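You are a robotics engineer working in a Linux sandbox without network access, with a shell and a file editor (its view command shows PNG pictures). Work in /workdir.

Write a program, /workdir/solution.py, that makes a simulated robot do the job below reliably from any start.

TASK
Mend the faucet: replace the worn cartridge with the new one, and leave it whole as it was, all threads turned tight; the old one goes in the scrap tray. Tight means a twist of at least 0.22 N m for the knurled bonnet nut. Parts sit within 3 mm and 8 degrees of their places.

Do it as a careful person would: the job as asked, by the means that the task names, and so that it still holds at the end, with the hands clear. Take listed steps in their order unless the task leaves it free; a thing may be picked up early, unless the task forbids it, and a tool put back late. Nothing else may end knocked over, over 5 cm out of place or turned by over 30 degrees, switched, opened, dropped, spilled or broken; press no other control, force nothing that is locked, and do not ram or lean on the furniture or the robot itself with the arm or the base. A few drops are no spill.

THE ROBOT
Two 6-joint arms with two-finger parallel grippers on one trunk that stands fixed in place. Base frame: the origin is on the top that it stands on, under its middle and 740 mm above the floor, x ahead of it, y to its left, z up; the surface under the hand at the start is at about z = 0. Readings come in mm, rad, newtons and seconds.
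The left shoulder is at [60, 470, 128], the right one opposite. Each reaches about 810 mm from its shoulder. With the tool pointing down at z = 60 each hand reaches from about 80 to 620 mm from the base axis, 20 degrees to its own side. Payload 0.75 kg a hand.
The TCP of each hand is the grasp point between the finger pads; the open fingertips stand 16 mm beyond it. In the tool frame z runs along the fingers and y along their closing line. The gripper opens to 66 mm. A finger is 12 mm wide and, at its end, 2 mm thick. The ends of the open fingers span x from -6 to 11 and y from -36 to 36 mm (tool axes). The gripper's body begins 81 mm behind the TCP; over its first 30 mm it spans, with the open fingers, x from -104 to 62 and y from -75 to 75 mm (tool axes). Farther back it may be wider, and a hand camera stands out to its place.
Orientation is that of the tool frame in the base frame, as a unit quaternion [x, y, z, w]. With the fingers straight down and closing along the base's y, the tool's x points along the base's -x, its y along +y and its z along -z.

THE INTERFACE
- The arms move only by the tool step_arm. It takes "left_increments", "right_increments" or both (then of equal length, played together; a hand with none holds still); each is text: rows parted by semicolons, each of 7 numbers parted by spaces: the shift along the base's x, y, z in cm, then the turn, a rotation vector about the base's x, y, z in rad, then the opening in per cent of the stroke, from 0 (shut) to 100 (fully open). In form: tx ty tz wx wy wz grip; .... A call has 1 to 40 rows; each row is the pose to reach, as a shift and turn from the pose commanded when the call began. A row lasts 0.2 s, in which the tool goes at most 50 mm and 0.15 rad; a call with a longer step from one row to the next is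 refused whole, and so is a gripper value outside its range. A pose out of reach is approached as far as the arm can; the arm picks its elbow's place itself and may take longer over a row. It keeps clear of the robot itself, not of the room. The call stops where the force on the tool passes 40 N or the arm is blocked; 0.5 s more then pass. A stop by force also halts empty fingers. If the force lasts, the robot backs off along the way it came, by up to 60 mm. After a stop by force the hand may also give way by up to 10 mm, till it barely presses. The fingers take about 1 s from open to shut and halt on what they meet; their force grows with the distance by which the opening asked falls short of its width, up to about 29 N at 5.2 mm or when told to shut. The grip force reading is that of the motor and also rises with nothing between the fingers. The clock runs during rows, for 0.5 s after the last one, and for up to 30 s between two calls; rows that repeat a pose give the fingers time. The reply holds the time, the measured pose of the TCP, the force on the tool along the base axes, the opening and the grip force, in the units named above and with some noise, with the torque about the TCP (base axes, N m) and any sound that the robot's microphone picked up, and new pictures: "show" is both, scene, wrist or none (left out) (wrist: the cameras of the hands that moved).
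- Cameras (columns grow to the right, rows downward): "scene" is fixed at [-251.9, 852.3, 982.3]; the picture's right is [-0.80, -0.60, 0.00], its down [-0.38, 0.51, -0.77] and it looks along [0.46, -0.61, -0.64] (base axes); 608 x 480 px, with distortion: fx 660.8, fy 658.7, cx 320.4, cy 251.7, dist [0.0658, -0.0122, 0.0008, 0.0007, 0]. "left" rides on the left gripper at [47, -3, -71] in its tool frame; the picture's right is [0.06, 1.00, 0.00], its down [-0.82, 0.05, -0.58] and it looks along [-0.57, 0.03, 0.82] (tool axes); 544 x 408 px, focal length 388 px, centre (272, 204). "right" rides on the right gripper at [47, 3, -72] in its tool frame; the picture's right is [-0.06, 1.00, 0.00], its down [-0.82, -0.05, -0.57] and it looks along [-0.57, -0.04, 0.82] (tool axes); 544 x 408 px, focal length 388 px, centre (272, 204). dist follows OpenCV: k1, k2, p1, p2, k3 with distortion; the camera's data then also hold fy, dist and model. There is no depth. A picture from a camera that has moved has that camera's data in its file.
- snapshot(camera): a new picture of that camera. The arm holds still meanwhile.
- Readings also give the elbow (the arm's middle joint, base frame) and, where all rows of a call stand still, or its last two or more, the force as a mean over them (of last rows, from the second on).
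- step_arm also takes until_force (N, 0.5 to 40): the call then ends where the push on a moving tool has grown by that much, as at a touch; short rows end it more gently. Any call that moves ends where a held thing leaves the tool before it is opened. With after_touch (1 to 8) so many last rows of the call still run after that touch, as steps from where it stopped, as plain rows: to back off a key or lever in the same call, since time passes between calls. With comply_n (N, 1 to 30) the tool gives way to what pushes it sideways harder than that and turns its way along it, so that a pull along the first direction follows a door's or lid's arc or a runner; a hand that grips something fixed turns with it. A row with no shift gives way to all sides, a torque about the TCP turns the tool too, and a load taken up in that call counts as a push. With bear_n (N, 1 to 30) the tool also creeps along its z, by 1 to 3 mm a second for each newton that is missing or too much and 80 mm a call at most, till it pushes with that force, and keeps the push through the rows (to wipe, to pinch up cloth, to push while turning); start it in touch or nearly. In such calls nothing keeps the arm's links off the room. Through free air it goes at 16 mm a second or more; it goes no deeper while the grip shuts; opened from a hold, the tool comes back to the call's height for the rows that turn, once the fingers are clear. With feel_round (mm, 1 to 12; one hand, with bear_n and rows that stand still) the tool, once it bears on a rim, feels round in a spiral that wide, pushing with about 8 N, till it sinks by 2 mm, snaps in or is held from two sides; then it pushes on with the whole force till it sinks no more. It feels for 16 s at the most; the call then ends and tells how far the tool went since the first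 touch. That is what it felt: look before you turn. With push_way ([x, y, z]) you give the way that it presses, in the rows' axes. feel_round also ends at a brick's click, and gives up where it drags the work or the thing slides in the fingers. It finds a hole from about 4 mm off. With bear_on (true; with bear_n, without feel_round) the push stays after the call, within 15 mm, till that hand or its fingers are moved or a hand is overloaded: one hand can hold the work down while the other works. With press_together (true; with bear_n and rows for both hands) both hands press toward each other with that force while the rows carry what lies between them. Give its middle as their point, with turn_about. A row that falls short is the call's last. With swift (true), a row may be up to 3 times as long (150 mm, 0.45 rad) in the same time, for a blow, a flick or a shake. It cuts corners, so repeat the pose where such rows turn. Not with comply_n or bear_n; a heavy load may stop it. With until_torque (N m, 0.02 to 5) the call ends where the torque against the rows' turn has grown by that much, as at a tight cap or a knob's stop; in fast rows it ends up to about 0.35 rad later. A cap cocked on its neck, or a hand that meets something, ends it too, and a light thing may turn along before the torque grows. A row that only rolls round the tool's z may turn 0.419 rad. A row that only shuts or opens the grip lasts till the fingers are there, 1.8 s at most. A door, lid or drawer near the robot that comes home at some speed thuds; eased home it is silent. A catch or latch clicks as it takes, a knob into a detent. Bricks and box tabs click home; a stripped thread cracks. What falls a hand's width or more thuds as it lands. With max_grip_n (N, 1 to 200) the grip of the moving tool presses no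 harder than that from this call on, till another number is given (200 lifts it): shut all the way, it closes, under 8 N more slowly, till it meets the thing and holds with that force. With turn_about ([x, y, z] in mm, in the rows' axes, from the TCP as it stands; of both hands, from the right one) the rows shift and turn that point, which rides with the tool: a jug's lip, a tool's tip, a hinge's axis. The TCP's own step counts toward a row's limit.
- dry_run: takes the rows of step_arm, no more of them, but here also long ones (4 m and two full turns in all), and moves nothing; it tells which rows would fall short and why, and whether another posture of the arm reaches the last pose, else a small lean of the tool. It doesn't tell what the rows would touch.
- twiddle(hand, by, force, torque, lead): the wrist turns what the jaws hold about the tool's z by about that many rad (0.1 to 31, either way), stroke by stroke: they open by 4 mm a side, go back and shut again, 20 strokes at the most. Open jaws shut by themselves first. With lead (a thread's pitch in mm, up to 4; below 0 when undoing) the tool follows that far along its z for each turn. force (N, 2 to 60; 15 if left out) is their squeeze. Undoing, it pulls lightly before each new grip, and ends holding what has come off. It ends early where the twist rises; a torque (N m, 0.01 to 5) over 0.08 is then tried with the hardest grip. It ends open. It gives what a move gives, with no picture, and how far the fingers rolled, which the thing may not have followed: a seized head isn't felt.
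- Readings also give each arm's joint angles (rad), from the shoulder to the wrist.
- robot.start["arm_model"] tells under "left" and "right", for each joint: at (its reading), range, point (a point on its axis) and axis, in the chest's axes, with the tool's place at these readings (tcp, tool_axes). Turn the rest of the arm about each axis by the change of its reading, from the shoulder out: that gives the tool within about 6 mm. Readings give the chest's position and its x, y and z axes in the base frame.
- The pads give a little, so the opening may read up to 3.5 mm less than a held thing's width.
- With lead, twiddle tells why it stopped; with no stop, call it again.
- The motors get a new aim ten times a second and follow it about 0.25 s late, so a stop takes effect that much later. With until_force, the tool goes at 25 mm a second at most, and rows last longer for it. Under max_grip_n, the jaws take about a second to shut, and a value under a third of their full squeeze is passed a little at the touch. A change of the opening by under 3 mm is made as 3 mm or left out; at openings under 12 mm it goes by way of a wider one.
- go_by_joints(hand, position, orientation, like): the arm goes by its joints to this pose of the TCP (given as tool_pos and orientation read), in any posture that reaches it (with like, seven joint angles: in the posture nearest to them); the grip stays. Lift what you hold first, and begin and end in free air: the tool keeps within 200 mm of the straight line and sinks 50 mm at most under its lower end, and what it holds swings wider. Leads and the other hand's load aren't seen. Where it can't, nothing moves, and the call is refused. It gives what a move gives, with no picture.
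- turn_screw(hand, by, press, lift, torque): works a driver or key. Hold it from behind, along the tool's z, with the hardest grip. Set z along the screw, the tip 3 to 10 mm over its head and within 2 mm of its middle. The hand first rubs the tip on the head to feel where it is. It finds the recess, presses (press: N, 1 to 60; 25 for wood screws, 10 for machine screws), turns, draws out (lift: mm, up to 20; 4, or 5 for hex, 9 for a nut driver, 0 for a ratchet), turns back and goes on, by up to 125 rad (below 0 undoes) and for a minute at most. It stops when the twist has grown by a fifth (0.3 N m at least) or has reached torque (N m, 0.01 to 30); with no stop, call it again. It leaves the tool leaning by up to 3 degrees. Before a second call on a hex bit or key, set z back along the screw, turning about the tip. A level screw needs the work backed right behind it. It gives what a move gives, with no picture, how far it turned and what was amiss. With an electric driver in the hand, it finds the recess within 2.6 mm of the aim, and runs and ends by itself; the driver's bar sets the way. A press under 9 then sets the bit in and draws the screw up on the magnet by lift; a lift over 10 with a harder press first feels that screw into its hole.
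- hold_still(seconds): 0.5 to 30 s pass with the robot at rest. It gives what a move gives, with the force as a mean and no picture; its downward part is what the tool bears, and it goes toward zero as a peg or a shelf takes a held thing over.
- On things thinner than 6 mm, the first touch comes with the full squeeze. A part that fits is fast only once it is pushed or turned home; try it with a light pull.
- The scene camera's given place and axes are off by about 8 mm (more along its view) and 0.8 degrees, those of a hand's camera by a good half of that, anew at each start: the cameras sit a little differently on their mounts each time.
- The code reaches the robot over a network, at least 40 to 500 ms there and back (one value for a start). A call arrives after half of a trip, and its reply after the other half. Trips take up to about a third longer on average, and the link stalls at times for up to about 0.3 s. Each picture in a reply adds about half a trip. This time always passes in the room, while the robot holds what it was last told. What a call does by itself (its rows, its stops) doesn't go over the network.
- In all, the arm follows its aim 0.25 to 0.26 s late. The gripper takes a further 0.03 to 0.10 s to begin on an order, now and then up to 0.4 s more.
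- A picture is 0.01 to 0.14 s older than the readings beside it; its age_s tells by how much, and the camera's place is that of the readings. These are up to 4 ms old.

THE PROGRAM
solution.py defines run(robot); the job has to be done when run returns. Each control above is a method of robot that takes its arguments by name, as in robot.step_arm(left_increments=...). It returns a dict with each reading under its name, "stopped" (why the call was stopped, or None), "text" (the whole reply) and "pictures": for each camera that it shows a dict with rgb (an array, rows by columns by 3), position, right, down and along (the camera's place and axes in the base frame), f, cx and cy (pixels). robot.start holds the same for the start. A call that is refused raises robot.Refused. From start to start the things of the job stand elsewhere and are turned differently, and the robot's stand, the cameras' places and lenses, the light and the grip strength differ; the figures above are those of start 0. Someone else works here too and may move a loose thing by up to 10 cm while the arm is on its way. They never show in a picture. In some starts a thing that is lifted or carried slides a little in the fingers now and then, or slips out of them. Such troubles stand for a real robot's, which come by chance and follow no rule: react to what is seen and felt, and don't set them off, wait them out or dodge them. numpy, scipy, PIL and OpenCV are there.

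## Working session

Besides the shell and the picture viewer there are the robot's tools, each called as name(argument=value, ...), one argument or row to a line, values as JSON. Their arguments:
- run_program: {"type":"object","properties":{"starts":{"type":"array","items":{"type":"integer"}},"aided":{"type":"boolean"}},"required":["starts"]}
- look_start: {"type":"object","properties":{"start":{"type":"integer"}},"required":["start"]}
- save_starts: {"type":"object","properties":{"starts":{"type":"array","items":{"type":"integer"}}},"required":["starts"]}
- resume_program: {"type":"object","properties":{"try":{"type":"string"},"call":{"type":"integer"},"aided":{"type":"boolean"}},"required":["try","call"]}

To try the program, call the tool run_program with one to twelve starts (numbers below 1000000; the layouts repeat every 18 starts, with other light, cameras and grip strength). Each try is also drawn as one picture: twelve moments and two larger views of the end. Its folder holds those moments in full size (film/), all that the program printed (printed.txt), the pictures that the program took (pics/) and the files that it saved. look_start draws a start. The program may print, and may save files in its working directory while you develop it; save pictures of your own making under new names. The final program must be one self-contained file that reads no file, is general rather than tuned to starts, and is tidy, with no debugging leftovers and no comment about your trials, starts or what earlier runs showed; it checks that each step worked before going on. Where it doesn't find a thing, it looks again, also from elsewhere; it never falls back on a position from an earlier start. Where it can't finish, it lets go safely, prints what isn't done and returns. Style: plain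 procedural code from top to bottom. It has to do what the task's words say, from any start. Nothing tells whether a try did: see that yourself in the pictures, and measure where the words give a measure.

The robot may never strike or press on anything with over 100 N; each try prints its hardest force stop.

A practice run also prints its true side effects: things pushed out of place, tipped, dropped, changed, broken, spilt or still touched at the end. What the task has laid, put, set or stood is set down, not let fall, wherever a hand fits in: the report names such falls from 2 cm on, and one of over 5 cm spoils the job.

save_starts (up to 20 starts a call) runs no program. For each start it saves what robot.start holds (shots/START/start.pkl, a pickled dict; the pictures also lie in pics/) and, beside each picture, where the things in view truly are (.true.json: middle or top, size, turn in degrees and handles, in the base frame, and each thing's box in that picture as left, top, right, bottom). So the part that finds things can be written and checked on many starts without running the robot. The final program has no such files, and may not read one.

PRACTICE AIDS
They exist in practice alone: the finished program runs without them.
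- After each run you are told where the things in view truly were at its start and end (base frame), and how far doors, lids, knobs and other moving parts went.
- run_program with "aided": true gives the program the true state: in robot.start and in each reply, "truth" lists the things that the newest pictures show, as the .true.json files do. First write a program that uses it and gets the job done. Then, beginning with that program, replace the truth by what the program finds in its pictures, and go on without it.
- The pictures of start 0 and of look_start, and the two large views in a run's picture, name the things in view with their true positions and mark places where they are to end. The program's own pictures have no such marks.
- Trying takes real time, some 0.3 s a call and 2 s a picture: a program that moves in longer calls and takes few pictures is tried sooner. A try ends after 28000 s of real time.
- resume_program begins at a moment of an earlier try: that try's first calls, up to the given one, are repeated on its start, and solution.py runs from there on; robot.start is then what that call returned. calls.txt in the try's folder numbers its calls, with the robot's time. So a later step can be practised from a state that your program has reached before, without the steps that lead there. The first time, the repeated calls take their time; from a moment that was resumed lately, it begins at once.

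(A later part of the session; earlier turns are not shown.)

resume_program(
  try="008_start4",
  call=39,
  aided=true,
)

```text
start 4: the program ran to its end; ended at 170 s after 61 calls; force stops 0; side effects: none; picture: runs/010_start4/film.png
truly, at the start (base frame, mm): faucet middle [277.0, 62.0, 59.0], turned -56.0 degrees; new cartridge middle [330.0, 356.0, 37.0], turned -140.0 degrees; chrome dome cap middle [306.0, 81.0, 121.0], turned -56.0 degrees; chrome lever handle middle [274.0, 60.0, 150.0], turned -56.0 degrees; white parts tray middle [311.0, 322.0, 8.0], turned -114.0 degrees; faucet leaflet middle [593.0, 187.0, 133.0], turned -98.0 degrees; scrap tray middle [332.0, -322.0, 15.0], turned -101.0 degrees
truly, at the end (base frame, mm): faucet middle [277.0, 62.0, 59.0], turned -56.0 degrees; new cartridge middle [330.0, 356.0, 37.0], turned -140.0 degrees; chrome dome cap middle [306.0, 81.0, 121.0], turned -56.0 degrees; chrome lever handle middle [274.0, 60.0, 150.0], turned -56.0 degrees; scrap tray top [332.0, -322.0, 4.0], turned -101.0 degrees; white parts tray middle [311.0, 322.0, 8.0], turned -114.0 degrees; faucet leaflet middle [593.0, 187.0, 133.0], turned -98.0 degrees; scrap tray middle [332.0, -322.0, 15.0], turned -101.0 degrees
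hold [-4.14  0.79  5.1  -1.2  -0.56  0.12] [ 5.  -6.6  2. ] 95.7
hold [-4.03  0.59  5.5  -1.2  -0.56  0.13] [ 4.3 -7.9  2.2] 96.9
hold [-3.83  0.59  5.38 -1.09 -0.53  0.13] [ 4.7 -7.3  1.8] 98.0
hold [-3.73  0.5   5.28 -1.09 -0.53  0.13] [ 5.1 -5.   2. ] 99.2
hold [-3.44  0.4   4.99 -1.09 -0.53  0.13] [ 3.2 -5.4  1.8] 103.1
[0, 0, -1] [0.7 1.2 1.6 4.2 5.2 6.6 7.1 8.  8. ] [-0.9 -2.2 -2.2 -0.9 -2.  -2.1 -2.1 -2.5 -1.2] [-0.8 -0.5 -8. ]
[0, 0, 1] [-0.   0.   0.3  0.6  1.2  3.   5.8  7.3  7.5] [ 1.3 -0.8 -0.2 -1.7 -2.2 -3.5 -2.5 -3.  -2.8] [-1.   0.4  7.5]
[0.64, -0.77, 0] [-0.2  0.7  2.   2.7  3.5  4.3  5.2  5.7  6.4] [-3.  -4.9 -7.2 -6.1 -5.8 -3.3 -6.7 -7.3 -7.2] [ 3.2 -5.7  5.5]
[-0.64, 0.77, 0] [-0.5 -0.5 -0.5  0.1  0.5  1.4  2.4  4.8  5. ] [-1.1  3.5 -1.9 -5.  -5.9 -7.1 -9.  -8.9 -8.1] [-2.9  4.1 -7. ]
[0.77, 0.64, 0] [-0.  -0.  -0.1 -0.   0.1  1.   2.1  3.4  5. ] [-0.1 -0.8 -0.3 -1.2 -1.6 -2.8 -0.9 -0.2 -1.1] [ 3.3  3.8 -0.6]
[-0.77, -0.64, 0] [-0.1 -0.2 -0.2 -0.   0.   0.1  1.   2.3  2.4] [ 1.7  1.  -0.1 -0.4  0.3 -0.2 -0.5 -0.2 -0.3] [-2.2 -1.   1.5]
```

```bash
cd /workdir && ls && ls src dev runs && cat mk.sh && cat src/a_base.py
```

```text
__pycache__
dev
mk.sh
pics
runs
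shots
solution.py
src
start0
dev:
base.py
cal.pkl
dbg.py
e1.py
e2.py
e3.py
e4.py
e5.py
e6.py
mont.py
off.py
t1.py
t2.py
t3.py
t4.py
t5.py
t6.py
t7.py
t8.py
t9.py
vt.py

runs:
002_start1
003_start0
004_start4
005_start4
006_start4
007_start10
007_start12
007_start13
008_start0
008_start4
009_start4
010_start4

src:
a_base.py
b_vision.py
c_parts.py
d_calib.py
#!/bin/bash
cd /workdir; cat src/*.py dev/dbg.py dev/$1.py > solution.py; python3 -m py_compile solution.py
"""Replace the worn cartridge of a single-lever faucet.

Both hands first calibrate themselves on the faucet with their own cameras. The nearer hand
takes off lever, dome cap and bonnet nut and stands them on the bench. The right hand sets the
worn cartridge in the scrap tray and the left hand fits the new one. The nearer hand then
screws the nut tight and presses cap and lever home.

Lengths are in mm, angles in degrees (joints in rad), poses are 4 x 4 matrices. A part's frame
has its origin in the middle of its underside, z up, and -y toward spout, key or lever arm.
"""
import cv2
import numpy as np
from scipy.ndimage import gaussian_filter1d
from scipy.optimize import least_squares
from scipy.spatial.transform import Rotation

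HANDS = ("left", "right")
SIDE = {"left": 1, "right": -1}
FULL_OPENING = 66.0
FINGERTIP = 16.0        # the fingertips lie this far beyond the TCP
PAD_MIDDLE = 2.0        # and the middle of the pads this far along the tool's x

# The arm's errors: six joint offsets and the wrist's sag (degrees), a height offset (mm),
# then the shift (mm) and turn (degrees) of the camera on its mount.
ERROR_SPREAD = np.array([0.7, 0.7, 1.5, 3, 3, 3, 0.5, 4, 5, 5, 6, 0.5, 0.5, 0.5])

state = {}


class Trouble(Exception):
    """A step that cannot be done."""


# ---------------------------------------------------------------- poses

def pose(position=(0, 0, 0), turn=(0, 0, 0)):
    """A pose from a position and a rotation vector."""
    result = np.eye(4)
    result[:3, :3] = cv2.Rodrigues(np.radians(np.array(turn, float)))[0]
    result[:3, 3] = position
    return result


def inverse(frame):
    return np.linalg.inv(frame)


def carry(frame, points):
    return np.asarray(points, float) @ frame[:3, :3].T + frame[:3, 3]


def turn_of(frame):
    return Rotation.from_matrix(frame[:3, :3]).as_rotvec(degrees=True)


def wrap(angle):
    return (angle + 180) % 360 - 180


def heading(frame):
    """How far a frame's y axis is turned from the base's y, seen from above."""
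    return np.degrees(np.arctan2(-frame[0, 1], frame[1, 1]))


def slant(frame):
    """The angle between a frame's z axis and the plumb line."""
    return np.degrees(np.arccos(min(1.0, abs(frame[2, 2]))))


def standing(x, y, z=0.0, yaw=0.0):
    return pose((x, y, z), (0, 0, yaw))


def raised(frame, height):
    return pose((0, 0, height)) @ frame


def pointing(position, yaw, tilt=0.0):
    """A tool pose with level closing line, the fingers tilted from straight down toward yaw."""
    return pose(position, (0, 0, yaw)) @ pose(turn=(0, 180 - tilt, 0))


# ---------------------------------------------------------------- the arms

def note(reply):
    state["reading"] = reply
    return reply


def read(hand, name):
    return np.array(state["reading"][f"{hand}_{name}"], float)


def read_joints(hand):
    return read(hand, "joint angles")[state[hand]["moving"]]


def read_tool(hand):
    tool = pose(read(hand, "tool_pos"))
    tool[:3, :3] = Rotation.from_quat(read(hand, "orientation")).as_matrix()
    return tool


def set_up(robot):
    state.clear()
    state["robot"] = robot
    note(robot.start)
    chest = np.array(robot.start["chest position"], float)
    for hand in HANDS:
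        model = robot.start["arm_model"][hand]
        lengths = np.linalg.norm(model["axis"], axis=1)
        moving = lengths > 0.5
        tool = pose(chest + model["tcp"])
        tool[:3, :3] = Rotation.from_matrix(np.transpose(model["tool_axes"])).as_matrix()
        state[hand] = {
            "moving": moving,
            "at": np.array(model["at"])[moving],
            "range": np.array(model["range"])[moving],
            "points": np.array(model["point"])[moving] + chest,
            "axes": np.array(model["axis"])[moving] / lengths[moving, None],
            "tool": tool,
            "errors": np.zeros(len(ERROR_SPREAD)),
            "opening": FULL_OPENING,
        }
        state[hand]["mount"] = inverse(read_tool(hand)) @ given_camera(robot.start["pictures"][hand])


def forward(hand, joints):
    """The tool's pose at these joint angles, and a point and direction of each joint's axis."""
    arm = state[hand]
    rotation, shift = np.eye(3), np.zeros(3)
    points, axes = np.empty((6, 3)), np.empty((6, 3))
    for k, angle in enumerate(joints - arm["at"]):
        points[k] = rotation @ arm["points"][k] + shift
        axes[k] = rotation @ arm["axes"][k]
        rotation = rotation @ cv2.Rodrigues(arm["axes"][k] * angle)[0]
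        shift = points[k] - rotation @ arm["points"][k]
    moved = np.eye(4)
    moved[:3, :3], moved[:3, 3] = rotation, shift
    return moved @ arm["tool"], points, axes


def joint_offsets(tool, axes, errors):
    """True joint angles less those read; the wrist also gives way to the hand's weight."""
    offsets = errors[:6].copy()
    offsets[3:5] += errors[6] * (axes[3:5] @ (-tool[1, 2], tool[0, 2], 0))
    return np.radians(offsets)


def corrected(hand, tool, joints, errors):
    """Where a tool truly is that is read at this pose."""
    nominal, _, axes = forward(hand, joints)
    true = forward(hand, joints + joint_offsets(nominal, axes, errors))[0]
    return raised(true @ inverse(nominal) @ tool, errors[7])


def tool_now(hand):
    return corrected(hand, read_tool(hand), read_joints(hand), state[hand]["errors"])


def solve_joints(hand, goal, joints):
    """The joint readings near the given ones that bring the true tool to goal, and the miss."""
    errors = state[hand]["errors"]
    goal = raised(goal, -errors[7])
    for _ in range(25):
        nominal, _, axes = forward(hand, joints)
        tool, points, axes = forward(hand, joints + joint_offsets(nominal, axes, errors))
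        turn = cv2.Rodrigues(goal[:3, :3] @ tool[:3, :3].T)[0].ravel()
        miss = np.r_[goal[:3, 3] - tool[:3, 3], 200 * turn]
        if np.abs(miss).max() < 0.02:
            break
        jacobian = np.vstack([np.cross(axes, tool[:3, 3] - points).T, 200 * axes.T])
        step = np.linalg.solve(jacobian.T @ jacobian + 9 * np.eye(6), jacobian.T @ miss)
        joints = joints + step * min(1.0, 0.3 / np.abs(step).max())
        joints[2] = max(joints[2], 0.25)
    return joints, np.linalg.norm(miss)


def leeway(hand, joints):
    """How far (rad) a posture is from the joints' ends, a stretched elbow and a straight wrist."""
    low, high = state[hand]["range"].T
    return min((joints - low).min(), (high - joints).min(), joints[2] - 0.38, joints[4] - 0.2)


def plan_line(hand, joints, start, goal, pace=35.0):
    """Postures along the straight line from start to goal, and the least leeway on it."""
    yaws = heading(start), heading(goal)
    leans = [pose(turn=(0, 0, -yaw)) @ frame for yaw, frame in zip(yaws, (start, goal))]
    lean = turn_of(leans[1] @ inverse(leans[0]))
    way = goal[:3, 3] - start[:3, 3]
    shortest = wrap(yaws[1] - yaws[0])
    plans = []
    for swing in (shortest, shortest - np.copysign(360, shortest)):
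        count = int(max(np.linalg.norm(way) / pace, np.hypot(swing, np.linalg.norm(lean)) / 7)) + 1
        postures, least = [joints], np.inf
        for part in np.arange(1, count + 1) / count:
            point = pose(turn=(0, 0, yaws[0] + swing * part)) @ pose(turn=lean * part) @ leans[0]
            point[:3, 3] = start[:3, 3] + way * part
            posture, miss = solve_joints(hand, point, postures[-1])
            postures.append(posture)
            least = min(least, leeway(hand, posture) - miss / 10)
        plans.append((postures[1:], least))
        low, high = state[hand]["range"][5]
        if low < postures[-1][5] < high:
            return plans[-1]
    return max(plans, key=lambda plan: plan[1])


def route_leeway(hand, goals):
    """The least leeway on the way from where the hand is through these poses."""
    joints, start, least = read_joints(hand), tool_now(hand), np.inf
    for goal in goals:
        postures, room = plan_line(hand, joints, start, goal, pace=80)
        joints, start, least = postures[-1], goal, min(least, room)
        if least < -0.3:
            break
    return least


def step(hand, rows, **options):
    """Play rows of shift (mm) and turn (degrees) with the hand's present opening."""
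    grip = 100 * state[hand]["opening"] / FULL_OPENING
    lines = [np.r_[np.array(row[:3]) / 10, np.radians(row[3:]), grip] for row in rows]
    text = "; ".join(" ".join(f"{value:.4f}" for value in line) for line in lines)
    return note(state["robot"].step_arm(**{f"{hand}_increments": text}, **options))


def move(hand, goal, pace=35.0, rest=1, **options):
    """Move the true tool straight to goal, at most pace mm a row; stops at a stopped call."""
    start = tool_now(hand)
    first = solve_joints(hand, start, read_joints(hand))[0]
    postures = [first] + plan_line(hand, first, start, goal, pace)[0]
    frames = [forward(hand, posture)[0] for posture in postures]
    for begin in range(0, len(frames) - 1, 22):
        origin = frames[begin]
        rows = [np.r_[frame[:3, 3] - origin[:3, 3], turn_of(frame @ inverse(origin))]
                for frame in frames[begin + 1:begin + 23]]
        if begin + 23 >= len(frames):
            rows += rows[-1:] * rest
        reply = step(hand, rows, **options)
        if reply["stopped"]:
            break
    return reply


def set_grip(hand, opening, **options):
    state[hand]["opening"] = min(opening, FULL_OPENING)
    return step(hand, [np.zeros(6)] * 3, **options)


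def shoulder(hand):
    return state[hand]["points"][1]


def bearing(hand, point):
    """The direction and distance from a hand's shoulder to a point, seen from above."""
    x, y = np.array(point[:2]) - shoulder(hand)[:2]
    return np.degrees(np.arctan2(y, x)), np.hypot(x, y)
```

```bash
cd /workdir && cat src/b_vision.py src/c_parts.py src/d_calib.py
```

```text
# ---------------------------------------------------------------- pictures

ANY, WARMER, COOLER, DARKER = range(4)      # how the inside of an outline differs from the outside


def given_camera(picture):
    camera = pose(picture["position"])
    axes = np.column_stack([picture["right"], picture["down"], picture["along"]])
    camera[:3, :3] = Rotation.from_matrix(axes).as_matrix()
    return camera


def look(hand):
    """A picture of the resting hand's camera, with the readings that go with it."""
    picture = step(hand, [np.zeros(6)] * 2, show="wrist")["pictures"][hand]
    return {
        "hand": hand,
        "rgb": cv2.GaussianBlur(picture["rgb"].astype(np.float32), (0, 0), 0.8),
        "f": picture["f"],
        "centre": np.array([picture["cx"], picture["cy"]]),
        "tool": read_tool(hand),
        "joints": read_joints(hand),
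        "width": float(read(hand, "grip_width")),
        "given": given_camera(picture),
    }


def mount(hand, errors=None):
    """The camera's pose in the tool's frame."""
    errors = state[hand]["errors"] if errors is None else errors
    return state[hand]["mount"] @ pose(errors[8:11], errors[11:14])


def tool_of(view, errors=None):
    errors = state[view["hand"]]["errors"] if errors is None else errors
    return corrected(view["hand"], view["tool"], view["joints"], errors)


def camera_of(view, errors=None):
    return tool_of(view, errors) @ mount(view["hand"], errors)


def project(view, in_camera, points):
    points = carry(in_camera, points)
    return view["centre"] + view["f"] * points[..., :2] / np.maximum(points[..., 2:], 1.0)


def on_level(view, pixels, height):
    """Where the lines of sight through these pixels meet a level plane."""
    camera = camera_of(view)
    flat = (np.atleast_2d(pixels) - view["centre"]) / view["f"]
    rays = np.c_[flat, np.ones(len(flat))] @ camera[:3, :3].T
    return camera[:3, 3] + rays * (height - camera[2, 3]) / np.minimum(rays[:, 2:], -0.02)


def sample(image, pixels, outside=0):
    pixels = pixels.astype(np.float32)
    return cv2.remap(image, pixels[..., 0], pixels[..., 1], cv2.INTER_LINEAR,
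                     borderMode=cv2.BORDER_CONSTANT, borderValue=outside)


def warmth(rgb):
    return np.log((rgb[..., 0] + 8) / (rgb[..., 2] + 8))


def redness(rgb):
    red, green, blue = np.moveaxis(rgb, -1, 0)
    return np.minimum(red - 2 * green + blue, red - blue) / (red + 25)


def blueness(rgb):
    red, green, blue = np.moveaxis(rgb, -1, 0)
    return (blue - (red + green) / 2) / (blue + 25)


def patches(score, level, smallest=5):
    """The patches where score passes level: rows of column, row and area."""
    count, _, stats, middles = cv2.connectedComponentsWithStats((score > level).astype(np.uint8))
    found = np.c_[middles, stats[:, cv2.CC_STAT_AREA]][1:count]
    return found[found[:, 2] >= smallest]


def find_dot(view, colour, pixel, radius, reach):
    """The middle of a dot of this colour and about this radius (pixels) near a pixel, or None."""
    span = int(reach + 2 * radius + 4)
    grid = np.stack(np.meshgrid(*[np.arange(-span, span + 1)] * 2), -1) + np.round(pixel)
    score = colour(sample(view["rgb"], grid))
    smooth = cv2.blur(score, (int(radius) // 2 * 2 + 1,) * 2)
    smooth[np.linalg.norm(grid - pixel, axis=-1) > reach + radius] = -1
    peak = np.unravel_index(smooth.argmax(), smooth.shape)
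    if smooth[peak] < 0.12:
        return None
    ground = max(np.median(score[np.linalg.norm(grid - grid[peak], axis=-1) < 2.2 * radius + 2]), 0)
    labels = cv2.connectedComponents((score > (smooth[peak] + ground) / 2).astype(np.uint8))[1]
    dot = labels == labels[peak]
    if labels[peak] == 0 or not 0.3 < dot.sum() / (np.pi * radius ** 2) < 1.7:
        return None
    return grid[dot].mean(0)


# ---------------------------------------------------------------- outlines
# An outline is an array with a row for each sample: a point, a second point a little farther
# along the edge (so that the inside lies to the left as the camera sees it) and the contrast.

def segment(start, end, contrast, count):
    start, end = np.array(start, float), np.array(end, float)
    points = start + (end - start) * ((np.arange(count) + 1) / (count + 1))[:, None]
    return np.c_[points, points + (end - start) / 100, np.full(count, contrast)]


def arc(radius, height, contrast, middle=0.0, span=360.0, count=48):
    angles = np.radians(middle + span * ((np.arange(count) + 0.5) / count - 0.5))
    ends = [np.c_[radius * np.cos(a), radius * np.sin(a), np.full(count, height)]
            for a in (angles, angles + 0.01)]
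    return np.c_[ends[0], ends[1], np.full(count, contrast)]


def unhidden(outline, eye, posts):
    """The samples that no post (radius, bottom, top) on the part's axis hides from the eye."""
    points = outline[:, :3]
    rays = eye - points
    keep = np.ones(len(points), bool)
    for radius, bottom, top in posts:
        first, last = [np.clip((z - points[:, 2]) / rays[:, 2], 0, 1) for z in (bottom, top)]
        nearest = -(points[:, :2] * rays[:, :2]).sum(1) / (rays[:, :2] ** 2).sum(1)
        passing = points[:, :2] + rays[:, :2] * np.clip(nearest, first, last)[:, None]
        keep &= (np.linalg.norm(passing, axis=1) > radius) | (last <= first)
    return outline[keep]


def finger_outline(width):
    pieces = []
    for side in (-1, 1):
        y = side * width / 2
        corners = [(-10.7, y, -30), (-2.6, y, FINGERTIP), (7.5, y, FINGERTIP),
                   (7.5, y + side * 1.1, FINGERTIP), (12, y + side * 19.3, -15)][::-side]
        counts = [24, 6, 0, 20][::-side]
        pieces += [segment(a, b, DARKER, n) for a, b, n in zip(corners, corners[1:], counts) if n]
    return np.vstack(pieces)


def open_area(view):
    """Which pixels are free of the fingers and the picture's rim."""
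    if "open" not in view:
        area = np.zeros(view["rgb"].shape[:2], np.uint8)
        area[3:-3, 3:-3] = 1
        in_camera = inverse(mount(view["hand"]))
        for side in (-1, 1):
            y = side * view["width"] / 2
            corners = [(-15, y, -55), (-2.6, y, FINGERTIP), (7.5, y, FINGERTIP),
                       (15, y + side * 32, -36), (15, y + side * 60, -36), (0, y + side * 60, -60)]
            hull = cv2.convexHull(project(view, in_camera, corners).astype(np.int32))
            cv2.fillConvexPoly(area, hull, 0)
            cv2.polylines(area, [hull], True, 0, 7)
        view["open"] = area
    return view["open"]


def find_edges(view, in_camera, outline, reach):
    """Search across each sample of an outline for its edge: model points, pixels and normals."""
    pixels = project(view, in_camera, outline[:, :3])
    along = project(view, in_camera, outline[:, 3:6]) - pixels
    normals = np.c_[-along[:, 1], along[:, 0]] / (np.linalg.norm(along, axis=1)[:, None] + 1e-9)
    offsets = np.arange(-reach - 4, reach + 4.1, 0.5)
    lines = pixels[:, None] + normals[:, None] * offsets[:, None]
    colours = sample(view["rgb"], lines)
    slope = np.linalg.norm(gaussian_filter1d(colours, 1.5, axis=1, order=1), axis=2)
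    inner, outer = np.roll(colours, 6, 1), np.roll(colours, -6, 1)
    warmer = warmth(inner) - warmth(outer)
    darker = np.log((outer.sum(2) + 30) / (inner.sum(2) + 30))
    contrast = outline[:, 6:7].astype(int)
    fitting = np.choose(contrast, [np.ones_like(warmer), warmer / 0.5, -warmer / 0.3, darker])
    usable = (sample(open_area(view), lines) > 0) | (contrast == DARKER)
    usable &= (np.abs(offsets) <= reach) & (fitting > 0.4) & (colours.min(2) + colours.max(2) > 0)
    usable &= (slope >= np.roll(slope, 1, 1)) & (slope > np.roll(slope, -1, 1)) & (slope > 1.0)
    nearness = 1 - 0.5 * (offsets / reach) ** 2
    score = np.where(usable, np.sqrt(slope) * np.minimum(fitting, 1) * nearness, 0)
    found = score.max(1) > 0
    rows, best = np.flatnonzero(found), score.argmax(1)[found]
    before, at, after = slope[rows, best - 1], slope[rows, best], slope[rows, best + 1]
    exact = offsets[best] + 0.25 * (before - after) / (before - 2 * at + after)
    return outline[found, :3], pixels[found] + normals[found] * exact[:, None], normals[found]


def measure(view, in_camera, shape, reach):
    """Find a shape's edges and dots: model points, pixels, weighted normals, samples in view."""
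    outline, dots = shape(inverse(in_camera)[:3, 3])
    found = [find_edges(view, in_camera, outline, reach)]
    for point, radius, colour in dots:
        size = view["f"] * radius / np.linalg.norm(carry(in_camera, point))
        pixel = find_dot(view, colour, project(view, in_camera, point), size, reach)
        if pixel is not None:
            found.append((np.tile(point, (8, 1)), np.tile(pixel, (8, 1)), np.tile(np.eye(2), (4, 1))))
    return [np.vstack(column) for column in zip(*found)]


def misfit(view, in_camera, measured):
    points, pixels, normals = measured
    return ((project(view, in_camera, points) - pixels) * normals).sum(1)


def fit(sights, frames, values, spread, reaches):
    """Adjust values till the shapes lie on their edges.

    sights are pairs of view and shape, frames(values) gives each shape's pose in its camera,
    spread is how far each value is expected to be from 0, reaches are the search widths of the
    rounds. Returns the values and, for each sight, how many samples agree with them.
    """
    def residuals(trial, measured, scale):
        pixels = np.concatenate([misfit(view, frame, found) for (view, _), frame, found
                                 in zip(sights, frames(trial), measured)]) / scale
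        return np.r_[0.7 * np.sign(pixels) * np.sqrt(np.log1p(pixels ** 2)), trial / spread]

    for reach in reaches:
        measured = [measure(view, frame, shape, reach) for (view, shape), frame in zip(sights, frames(values))]
        values = least_squares(residuals, values, args=(measured, max(0.7, reach / 5)),
                               x_scale=spread, max_nfev=12, ftol=1e-4).x
    agreeing = [int((np.abs(misfit(view, frame, found)) < 1.2).sum())
                for (view, _), frame, found in zip(sights, frames(values), measured)]
    return values, agreeing


def fit_part(view, shape, guess, spread, reaches=(12, 6, 3), pivot=0.0):
    """A part's pose from one picture, and how many samples agree; it tilts about height pivot."""
    def placed(values):
        return pose(values[:3]) @ guess @ pose((0, 0, pivot), values[3:]) @ pose((0, 0, -pivot))

    from_base = inverse(camera_of(view))
    values, agreeing = fit([(view, shape)], lambda values: [from_base @ placed(values)],
                           np.zeros(6), np.array(spread, float), reaches)
    return placed(values), agreeing[0]


# ---------------------------------------------------------------- the parts' shapes
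# A shape gives, for an eye in the part's frame, the outline and the dots (point, radius, colour).

SLAB = np.array([(-90, 50), (-90, -100), (90, -100), (90, 50)], float)
SLAB_TOP = 36.0
LEVER_SEAT, LEVER_HEIGHT = 137.0, 26.0
LEVER_DOTS = np.array([(-4, -5.5, LEVER_HEIGHT + 0.2), (4, -5.5, LEVER_HEIGHT + 0.2)])


def slab_outline(eye, top):
    """The slab's edges that stand clear against the bench, beside a faucet that is top high."""
    edges = [segment((*a, SLAB_TOP), (*b, SLAB_TOP), COOLER, 30)
             for a, b in zip(SLAB, np.roll(SLAB, -1, 0))
             if np.linalg.det([b - a, eye[:2] - a]) > -2 * np.linalg.norm(b - a)]
    outline = unhidden(np.vstack(edges), eye, [(29, SLAB_TOP, top)])
    points, keep = outline[:, :3], np.ones(len(outline), bool)
    for height in [62, 80, 98] + [156] * (top > 156):
        passing = points + (eye - points) * (height - SLAB_TOP) / (eye[2] - SLAB_TOP)
        keep &= (np.abs(passing[:, 0]) > 19) | (passing[:, 1] > 0) | (passing[:, 1] < -124)
    return outline[keep]


def lever_dots(lift=0.0):
    return [(point + (0, 0, lift), 2.4, colour) for point, colour in zip(LEVER_DOTS, (redness, blueness))]


def whole_faucet(eye):
    return slab_outline(eye, LEVER_SEAT + LEVER_HEIGHT), lever_dots(LEVER_SEAT)


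def fingers(width):
    return lambda eye: (finger_outline(width), [])


def lever_guesses(view, height):
    """Poses of a lever standing at this height that would explain a pair of red and blue dots."""
    level = height + LEVER_DOTS[0, 2]
    reds, blues = [patches(colour(view["rgb"]) * open_area(view), 0.22) for colour in (redness, blueness)]
    guesses = []
    for red in on_level(view, reds[reds[:, 2] < 900, :2], level):
        for blue in on_level(view, blues[blues[:, 2] < 900, :2], level):
            gap = blue - red
            if 6.5 < np.linalg.norm(gap) < 9.8:
                yaw = np.degrees(np.arctan2(gap[1], gap[0]))
                guesses.append(standing(*(red + gap / 2)[:2], height, yaw) @ pose((0, -LEVER_DOTS[0, 1], 0)))
    return guesses


# ---------------------------------------------------------------- finding the faucet, calibrating

TRAVEL_HEIGHT = 235.0


def park(hand):
    move(hand, pointing((190, SIDE[hand] * 340, 290), -SIDE[hand] * 45))


def calibrate_mount(hand, views):
    """Place the camera on its mount by the open fingers, which all these views show alike."""
    arm = state[hand]
    mounts = [inverse(view["tool"]) @ view["given"] for view in views]
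    arm["mount"] = pose(np.mean([m[:3, 3] for m in mounts], 0), np.mean([turn_of(m) for m in mounts], 0))
    blend = dict(views[0], rgb=np.max([view["rgb"] for view in views], 0) / 2
                 + np.mean([view["rgb"] for view in views], 0) / 2)
    sight = blend, fingers(np.mean([view["width"] for view in views]))
    arm["errors"], _ = fit([sight], lambda errors: [inverse(mount(hand, errors))],
                           arm["errors"], ERROR_SPREAD, (40, 20, 8, 3))
    for view in views:
        view.pop("open", None)
    return sight


def spot_faucet(view):
    """The whole faucet's pose if this view shows it, for a hand that may not be calibrated."""
    best, most = None, 45
    for lever in lever_guesses(view, LEVER_SEAT)[:6]:
        for yaw in (0, -7, 7):
            guess = raised(lever, -LEVER_SEAT) @ pose(turn=(0, 0, yaw))
            found, agreeing = fit_part(view, whole_faucet, guess, (8, 8, 10, 3, 3, 6), (30, 16, 8, 3), pivot=163)
            if agreeing > most and slant(found) < 10:
                best, most = found, agreeing
    return best


def find_faucet():
    for x, y, yaw in ((220, 240, -60), (280, 160, -70), (170, 160, -50), (200, 260, -20)):
        for hand in HANDS:
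            move(hand, pointing((x, SIDE[hand] * y, 290), SIDE[hand] * yaw))
            view = look(hand)
            calibrate_mount(hand, [view])
            faucet = spot_faucet(view)
            park(hand)
            if faucet is not None:
                top = carry(faucet, (0, 0, LEVER_SEAT))
                return standing(top[0], top[1], 0, heading(faucet))
    raise Trouble("the faucet was not found")


def viewpoint(hand, target, yaw, tilt, distance):
    """The tool pose from which the camera has a point in the clear part of its picture."""
    in_tool = carry(state[hand]["mount"], np.array([0, -0.1, 1]) * distance)
    tool = pointing((0, 0, 0), yaw, tilt)
    return pose(np.array(target) - carry(tool, in_tool)) @ tool


def calibrate(hand, faucet):
    """Look at the faucet from several sides, fit the arm's errors and return the faucet's pose."""
    arm = state[hand]
    outward = bearing(hand, faucet[:2, 3])[0]
    views = []
    wishes = [(0, -15, 290), (0, 0, 230), (-90, 0, 220), (-45, 0, 220), (45, 0, 220), (90, 0, 220),
              (135, 0, 220), (0, 25, 220), (-30, 15, 260), (30, 15, 260), (0, 35, 260), (0, -5, 330)]
    for swing, tilt, distance in wishes:
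        for extra in (0, 8, 16):
            goal = viewpoint(hand, carry(faucet, (0, -10, 95)), outward + SIDE[hand] * swing, tilt + extra, distance)
            goal[2, 3] = max(goal[2, 3], 205)
            if route_leeway(hand, [goal]) > 0:
                move(hand, goal)
                views.append(look(hand))
                break
        if len(views) == 8:
            break
    if len(views) < 3:
        raise Trouble(f"the {hand} hand cannot get near the faucet")
    finger_sight = calibrate_mount(hand, views)
    founds = [spot_faucet(view) for view in views]
    seen = [None if found is None else inverse(camera_of(view)) @ found for view, found in zip(views, founds)]
    if sum(found is not None for found in seen) < 3:
        raise Trouble(f"the {hand} hand does not see the faucet")

    def placed(values):
        return pose((*values[-3:-1], 0)) @ faucet @ pose(turn=(0, 0, values[-1]))

    def frames(values):
        in_cameras = [inverse(camera_of(view, values[:-3])) @ placed(values) for view in views]
        return in_cameras + [inverse(mount(hand, values[:-3]))]

    def disagreement(values):
        marks = np.vstack([np.c_[SLAB, np.full(4, SLAB_TOP)], (0, 0, 163), (0, 0, 163)])
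        gaps = [project(view, frame, marks) - project(view, found, marks)
                for view, found, frame in zip(views, seen, frames(values)) if found is not None]
        return np.r_[np.ravel(gaps) / 2, (values[8:11] - arm["errors"][8:11]) * 2, values / spread]

    spread = np.r_[ERROR_SPREAD, 100, 100, 30]
    values = least_squares(disagreement, np.r_[arm["errors"], 0, 0, 0], loss="soft_l1", x_scale=spread, max_nfev=20).x
    sights = [(view, whole_faucet) for view in views] + [finger_sight]
    values, agreeing = fit(sights, frames, values, spread, (10, 5, 3))
    arm["errors"] = values[:-3]
    print(hand, len(views), agreeing, values.round(2))
    return placed(values)
```

```bash
cd /workdir && cat dev/dbg.py dev/e5.py dev/off.py dev/mont.py; ls dev
```

```text
# ================= development only
import pickle, time
np.set_printoptions(precision=2, suppress=True, linewidth=170)
LOG = []
_look = look
def look(hand):
    import inspect
    v = _look(hand)
    LOG.append(dict({k: x for k, x in v.items() if k != 'rgb'}, raw=state['reading']['pictures'][hand]['rgb'], who=[f.function for f in inspect.stack()[1:5]], errors=state[hand]['errors'].copy(), mount=state[hand]['mount'].copy(), truth=state['reading'].get('truth'), clock=state['reading']['clock'], call=NCALL[0]))
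    return v
NCALL = [0]
VERBOSE = [False]
_step = step
def step(hand, rows, **o):
    r = _step(hand, rows, **o); NCALL[0] += 1
    if VERBOSE[0] or r['stopped'] or 'heard' in r['text'] or 'reach' in r['text']: say(hand, f'#{NCALL[0]}')
    return r
def extra():
    known = ('clock', 'left_', 'right_', 'chest', 'left joints', 'right joints', 'pictures')
    return ' | '.join(l[:150] for l in state['reading']['text'].split('\n') if not l.startswith(known))
def say(hand, tag=''):
    T = tool_now(hand); r = state['reading']
    print(f"{tag} {hand[0]} t={r['clock']} p={T[:3,3].round(1)} yaw={heading(T):.1f} z={np.degrees(T[:2,2]).round(1)} F={r[hand+'_wrist_force']} T={r[hand+'_wrist_torque']} w={r[hand+'_grip_width']} {extra()}")
def truth(name):
    for t in state['reading'].get('truth', []):
        if t['name'] == name and 'centre' in t: return t
def show_truth(*names):
    print('   ', '; '.join(f"{t['name']} {t['centre']} yaw {t['yaw']} tilt {t['tilt']} z {t['foot_top_z']}" for t in state['reading'].get('truth', []) if 'centre' in t and 'size' in t and any(n in t['name'] for n in names) and 'leaflet' not in t['name']))
def dump():
    pickle.dump(dict(log=LOG, state={k: v for k, v in state.items() if k not in ('robot', 'reading')}), open('log.pkl', 'wb'))
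def restore(robot, run):
    old = pickle.load(open(f'/workdir/runs/{run}/log.pkl', 'rb'))['state']
    state.clear(); state.update(old); state['robot'] = robot; note(robot.start)
def fmt(T): return f"{T[:3,3].round(1)} yaw {heading(T):.1f} lean {np.degrees(T[:2,2]).round(1)}"
def run(robot):
    set_up(robot)
    try:
        t0 = time.process_time()
        for hand in HANDS: park(hand)
        faucet = find_faucet()
        print('faucet', fmt(faucet), time.process_time() - t0); show_truth('dome')
        for hand in HANDS:
            state[hand]['faucet'] = calibrate(hand, faucet)
            print(hand, fmt(state[hand]['faucet']), time.process_time() - t0)
            park(hand)
    finally:
        dump()
# offline access to the program's functions and logs
import glob, pickle, sys
exec(''.join(open(f).read() for f in sorted(glob.glob('/workdir/src/*.py'))))
np.set_printoptions(precision=2, suppress=True, linewidth=170)
def fmt(T): return f"{T[:3,3].round(1)} yaw {heading(T):.1f} lean {np.degrees(T[:2,2]).round(1)}"
def load(run):
    d=pickle.load(open(f'/workdir/runs/{run}/log.pkl','rb'))
    state.clear(); state.update(d['state'])
    for v in d['log']: v['rgb']=cv2.GaussianBlur(v['raw'].astype(np.float32),(0,0),0.8); v.pop('open',None)
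    return d['log']
def overlay(view,items,s=1.0,reach=3,mask=False,gamma=0.8,crop=None):
    im=(255*(view['raw']/255.)**gamma).astype(np.uint8)
    if mask: im[open_area(view)==0]//=2
    im=cv2.resize(im,None,fx=s,fy=s,interpolation=cv2.INTER_CUBIC)
    def pt(p,col,r=1): 
        if np.abs(p).max()<5000: cv2.circle(im,tuple(int(x*16) for x in (p+.5)*s-.5),int(r*16),col,-1,cv2.LINE_AA,4)
    for shape,T in items:
        o,d=shape(inverse(T)[:3,3])
        for p in project(view,T,o[:,:3]): pt(p,(255,0,255),0.8)
        for p,_,_ in d: pt(project(view,T,p),(255,255,0),1.5)
        if reach:
            m=measure(view,T,shape,reach)
            for p,e in zip(m[1],misfit(view,T,m)): pt(p,(0,255,0) if abs(e)<1.2 else (255,128,0),0.8)
    if crop: im=im[int(crop[1]*s):int(crop[3]*s),int(crop[0]*s):int(crop[2]*s)]
    return im
def tile(ims,cols,out='/workdir/pics/v.png',labels=None):
    ims=[np.ascontiguousarray(i[::-1,::-1]) for i in ims]
    h=max(i.shape[0] for i in ims);w=max(i.shape[1] for i in ims)
    M=np.zeros((h*((len(ims)+cols-1)//cols),w*cols,3),np.uint8)
    for k,i in enumerate(ims):
        if labels: cv2.putText(i,str(labels[k]),(4,14),cv2.FONT_HERSHEY_SIMPLEX,0.45,(255,255,0),1,cv2.LINE_AA)
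        M[(k//cols)*h:(k//cols)*h+i.shape[0],(k%cols)*w:(k%cols)*w+i.shape[1]]=i
    cv2.imwrite(out,M[:,:,::-1])
import sys
from PIL import Image
def mont(files,out,cols=2,scale=1.0,rot=True,crop=None):
    ims=[]
    for f in files:
        im=Image.open(f).convert('RGB')
        if crop: im=im.crop(crop)
        if rot and 'scene' not in f: im=im.rotate(180)
        ims.append(im.resize((int(im.width*scale),int(im.height*scale)),Image.LANCZOS))
    w=max(i.width for i in ims);h=max(i.height for i in ims)
    M=Image.new('RGB',(w*cols,h*((len(ims)+cols-1)//cols)))
    for k,i in enumerate(ims): M.paste(i,((k%cols)*w,(k//cols)*h))
    M.save(out)
if __name__=='__main__':
    import argparse
    ap=argparse.ArgumentParser()
    ap.add_argument('files',nargs='+');ap.add_argument('-o',default='pics/v.png');ap.add_argument('-c',type=int,default=2);ap.add_argument('-s',type=float,default=1);ap.add_argument('--norot',action='store_true');ap.add_argument('--crop',type=int,nargs=4)
    a=ap.parse_args()
    mont(a.files,a.o,a.c,a.s,not a.norot,a.crop)
base.py
cal.pkl
dbg.py
e1.py
e2.py
e3.py
e4.py
e5.py
e6.py
mont.py
off.py
t1.py
t2.py
t3.py
t4.py
t5.py
t6.py
t7.py
t8.py
t9.py
vt.py
```

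```bash
cd /workdir && cat dev/e6.py; cat runs/010_start4/printed.txt | head -80; ls runs/004_start4/pics runs/005_start4/pics runs/006_start4/pics runs/003_start0/pics; python3 dev/mont.py start0/pics/000_scene.png start0/pics/000_left.png start0/pics/000_right.png -c 3
```

```text
def err(hand, goal):
    T = tool_now(hand)
    return np.r_[goal[:3, 3] - T[:3, 3], turn_of(goal @ inverse(T))]
def run(robot):
    restore(robot, '008_start4')
    hand = 'left'; F = state[hand]['faucet']
    try:
        goal = pointing(F[:3, 3] + [0, 0, 200], heading(F) + 90)
        move(hand, pose((20, 10, 40)) @ goal, rest=3)
        move(hand, goal, rest=0)
        for k in range(5):
            print('hold', err(hand, goal), read(hand, 'wrist_force'), state['reading']['clock'])
            step(hand, [np.zeros(6)] * (1 if k < 3 else 15))
        for d in ([0, 0, -1], [0, 0, 1], [0.64, -0.77, 0], [-0.64, 0.77, 0], [.77, .64, 0], [-.77, -.64, 0]):
            out = []; p0 = tool_now(hand)[:3, 3]; F0 = []
            for k in range(9):
                step(hand, [np.r_[d, 0, 0, 0]])
                out.append((tool_now(hand)[:3, 3] - p0) @ d); F0.append(read(hand, 'wrist_force') @ d)
            print(d, np.round(out, 1), np.round(F0, 1), (tool_now(hand)[:3, 3] - p0).round(1))
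    finally:
        dump()
hold [-4.14  0.79  5.1  -1.2  -0.56  0.12] [ 5.  -6.6  2. ] 95.7
hold [-4.03  0.59  5.5  -1.2  -0.56  0.13] [ 4.3 -7.9  2.2] 96.9
hold [-3.83  0.59  5.38 -1.09 -0.53  0.13] [ 4.7 -7.3  1.8] 98.0
hold [-3.73  0.5   5.28 -1.09 -0.53  0.13] [ 5.1 -5.   2. ] 99.2
hold [-3.44  0.4   4.99 -1.09 -0.53  0.13] [ 3.2 -5.4  1.8] 103.1
[0, 0, -1] [0.7 1.2 1.6 4.2 5.2 6.6 7.1 8.  8. ] [-0.9 -2.2 -2.2 -0.9 -2.  -2.1 -2.1 -2.5 -1.2] [-0.8 -0.5 -8. ]
[0, 0, 1] [-0.   0.   0.3  0.6  1.2  3.   5.8  7.3  7.5] [ 1.3 -0.8 -0.2 -1.7 -2.2 -3.5 -2.5 -3.  -2.8] [-1.   0.4  7.5]
[0.64, -0.77, 0] [-0.2  0.7  2.   2.7  3.5  4.3  5.2  5.7  6.4] [-3.  -4.9 -7.2 -6.1 -5.8 -3.3 -6.7 -7.3 -7.2] [ 3.2 -5.7  5.5]
[-0.64, 0.77, 0] [-0.5 -0.5 -0.5  0.1  0.5  1.4  2.4  4.8  5. ] [-1.1  3.5 -1.9 -5.  -5.9 -7.1 -9.  -8.9 -8.1] [-2.9  4.1 -7. ]
[0.77, 0.64, 0] [-0.  -0.  -0.1 -0.   0.1  1.   2.1  3.4  5. ] [-0.1 -0.8 -0.3 -1.2 -1.6 -2.8 -0.9 -0.2 -1.1] [ 3.3  3.8 -0.6]
[-0.77, -0.64, 0] [-0.1 -0.2 -0.2 -0.   0.   0.1  1.   2.3  2.4] [ 1.7  1.  -0.1 -0.4  0.3 -0.2 -0.5 -0.2 -0.3] [-2.2 -1.   1.5]
runs/003_start0/pics:
000_left.json
000_left.png
000_right.json
000_right.png
000_scene.json
000_scene.png
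002_left.json
002_left.png
004_left.json
004_left.png
007_left.json
007_left.png
009_left.json
009_left.png
011_left.json
011_left.png
013_left.json
013_left.png
016_left.json
016_left.png
019_right.json
019_right.png
022_right.json
022_right.png
025_right.json
025_right.png
026_scene.json
026_scene.png

runs/004_start4/pics:
000_left.json
000_left.png
000_right.json
000_right.png
000_scene.json
000_scene.png
005_left.json
005_left.png
008_left.json
008_left.png
012_left.json
012_left.png
016_left.json
016_left.png
019_left.json
019_left.png
023_left.json
023_left.png
027_left.json
027_left.png
032_left.json
032_left.png
036_left.json
036_left.png
039_left.json
039_left.png
048_left.json
048_left.png
050_left.json
050_left.png

runs/005_start4/pics:
051_left.json
051_left.png
056_left.json
056_left.png
060_left.json
060_left.png
062_left.json
062_left.png
067_left.json
067_left.png
071_left.json
071_left.png
076_left.json
076_left.png
078_left.json
078_left.png
084_left.json
084_left.png

runs/006_start4/pics:
086_left.json
086_left.png
089_left.json
089_left.png
098_left.json
098_left.png
103_left.json
103_left.png
106_left.json
106_left.png
111_left.json
111_left.png
114_left.json
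114_left.png
```

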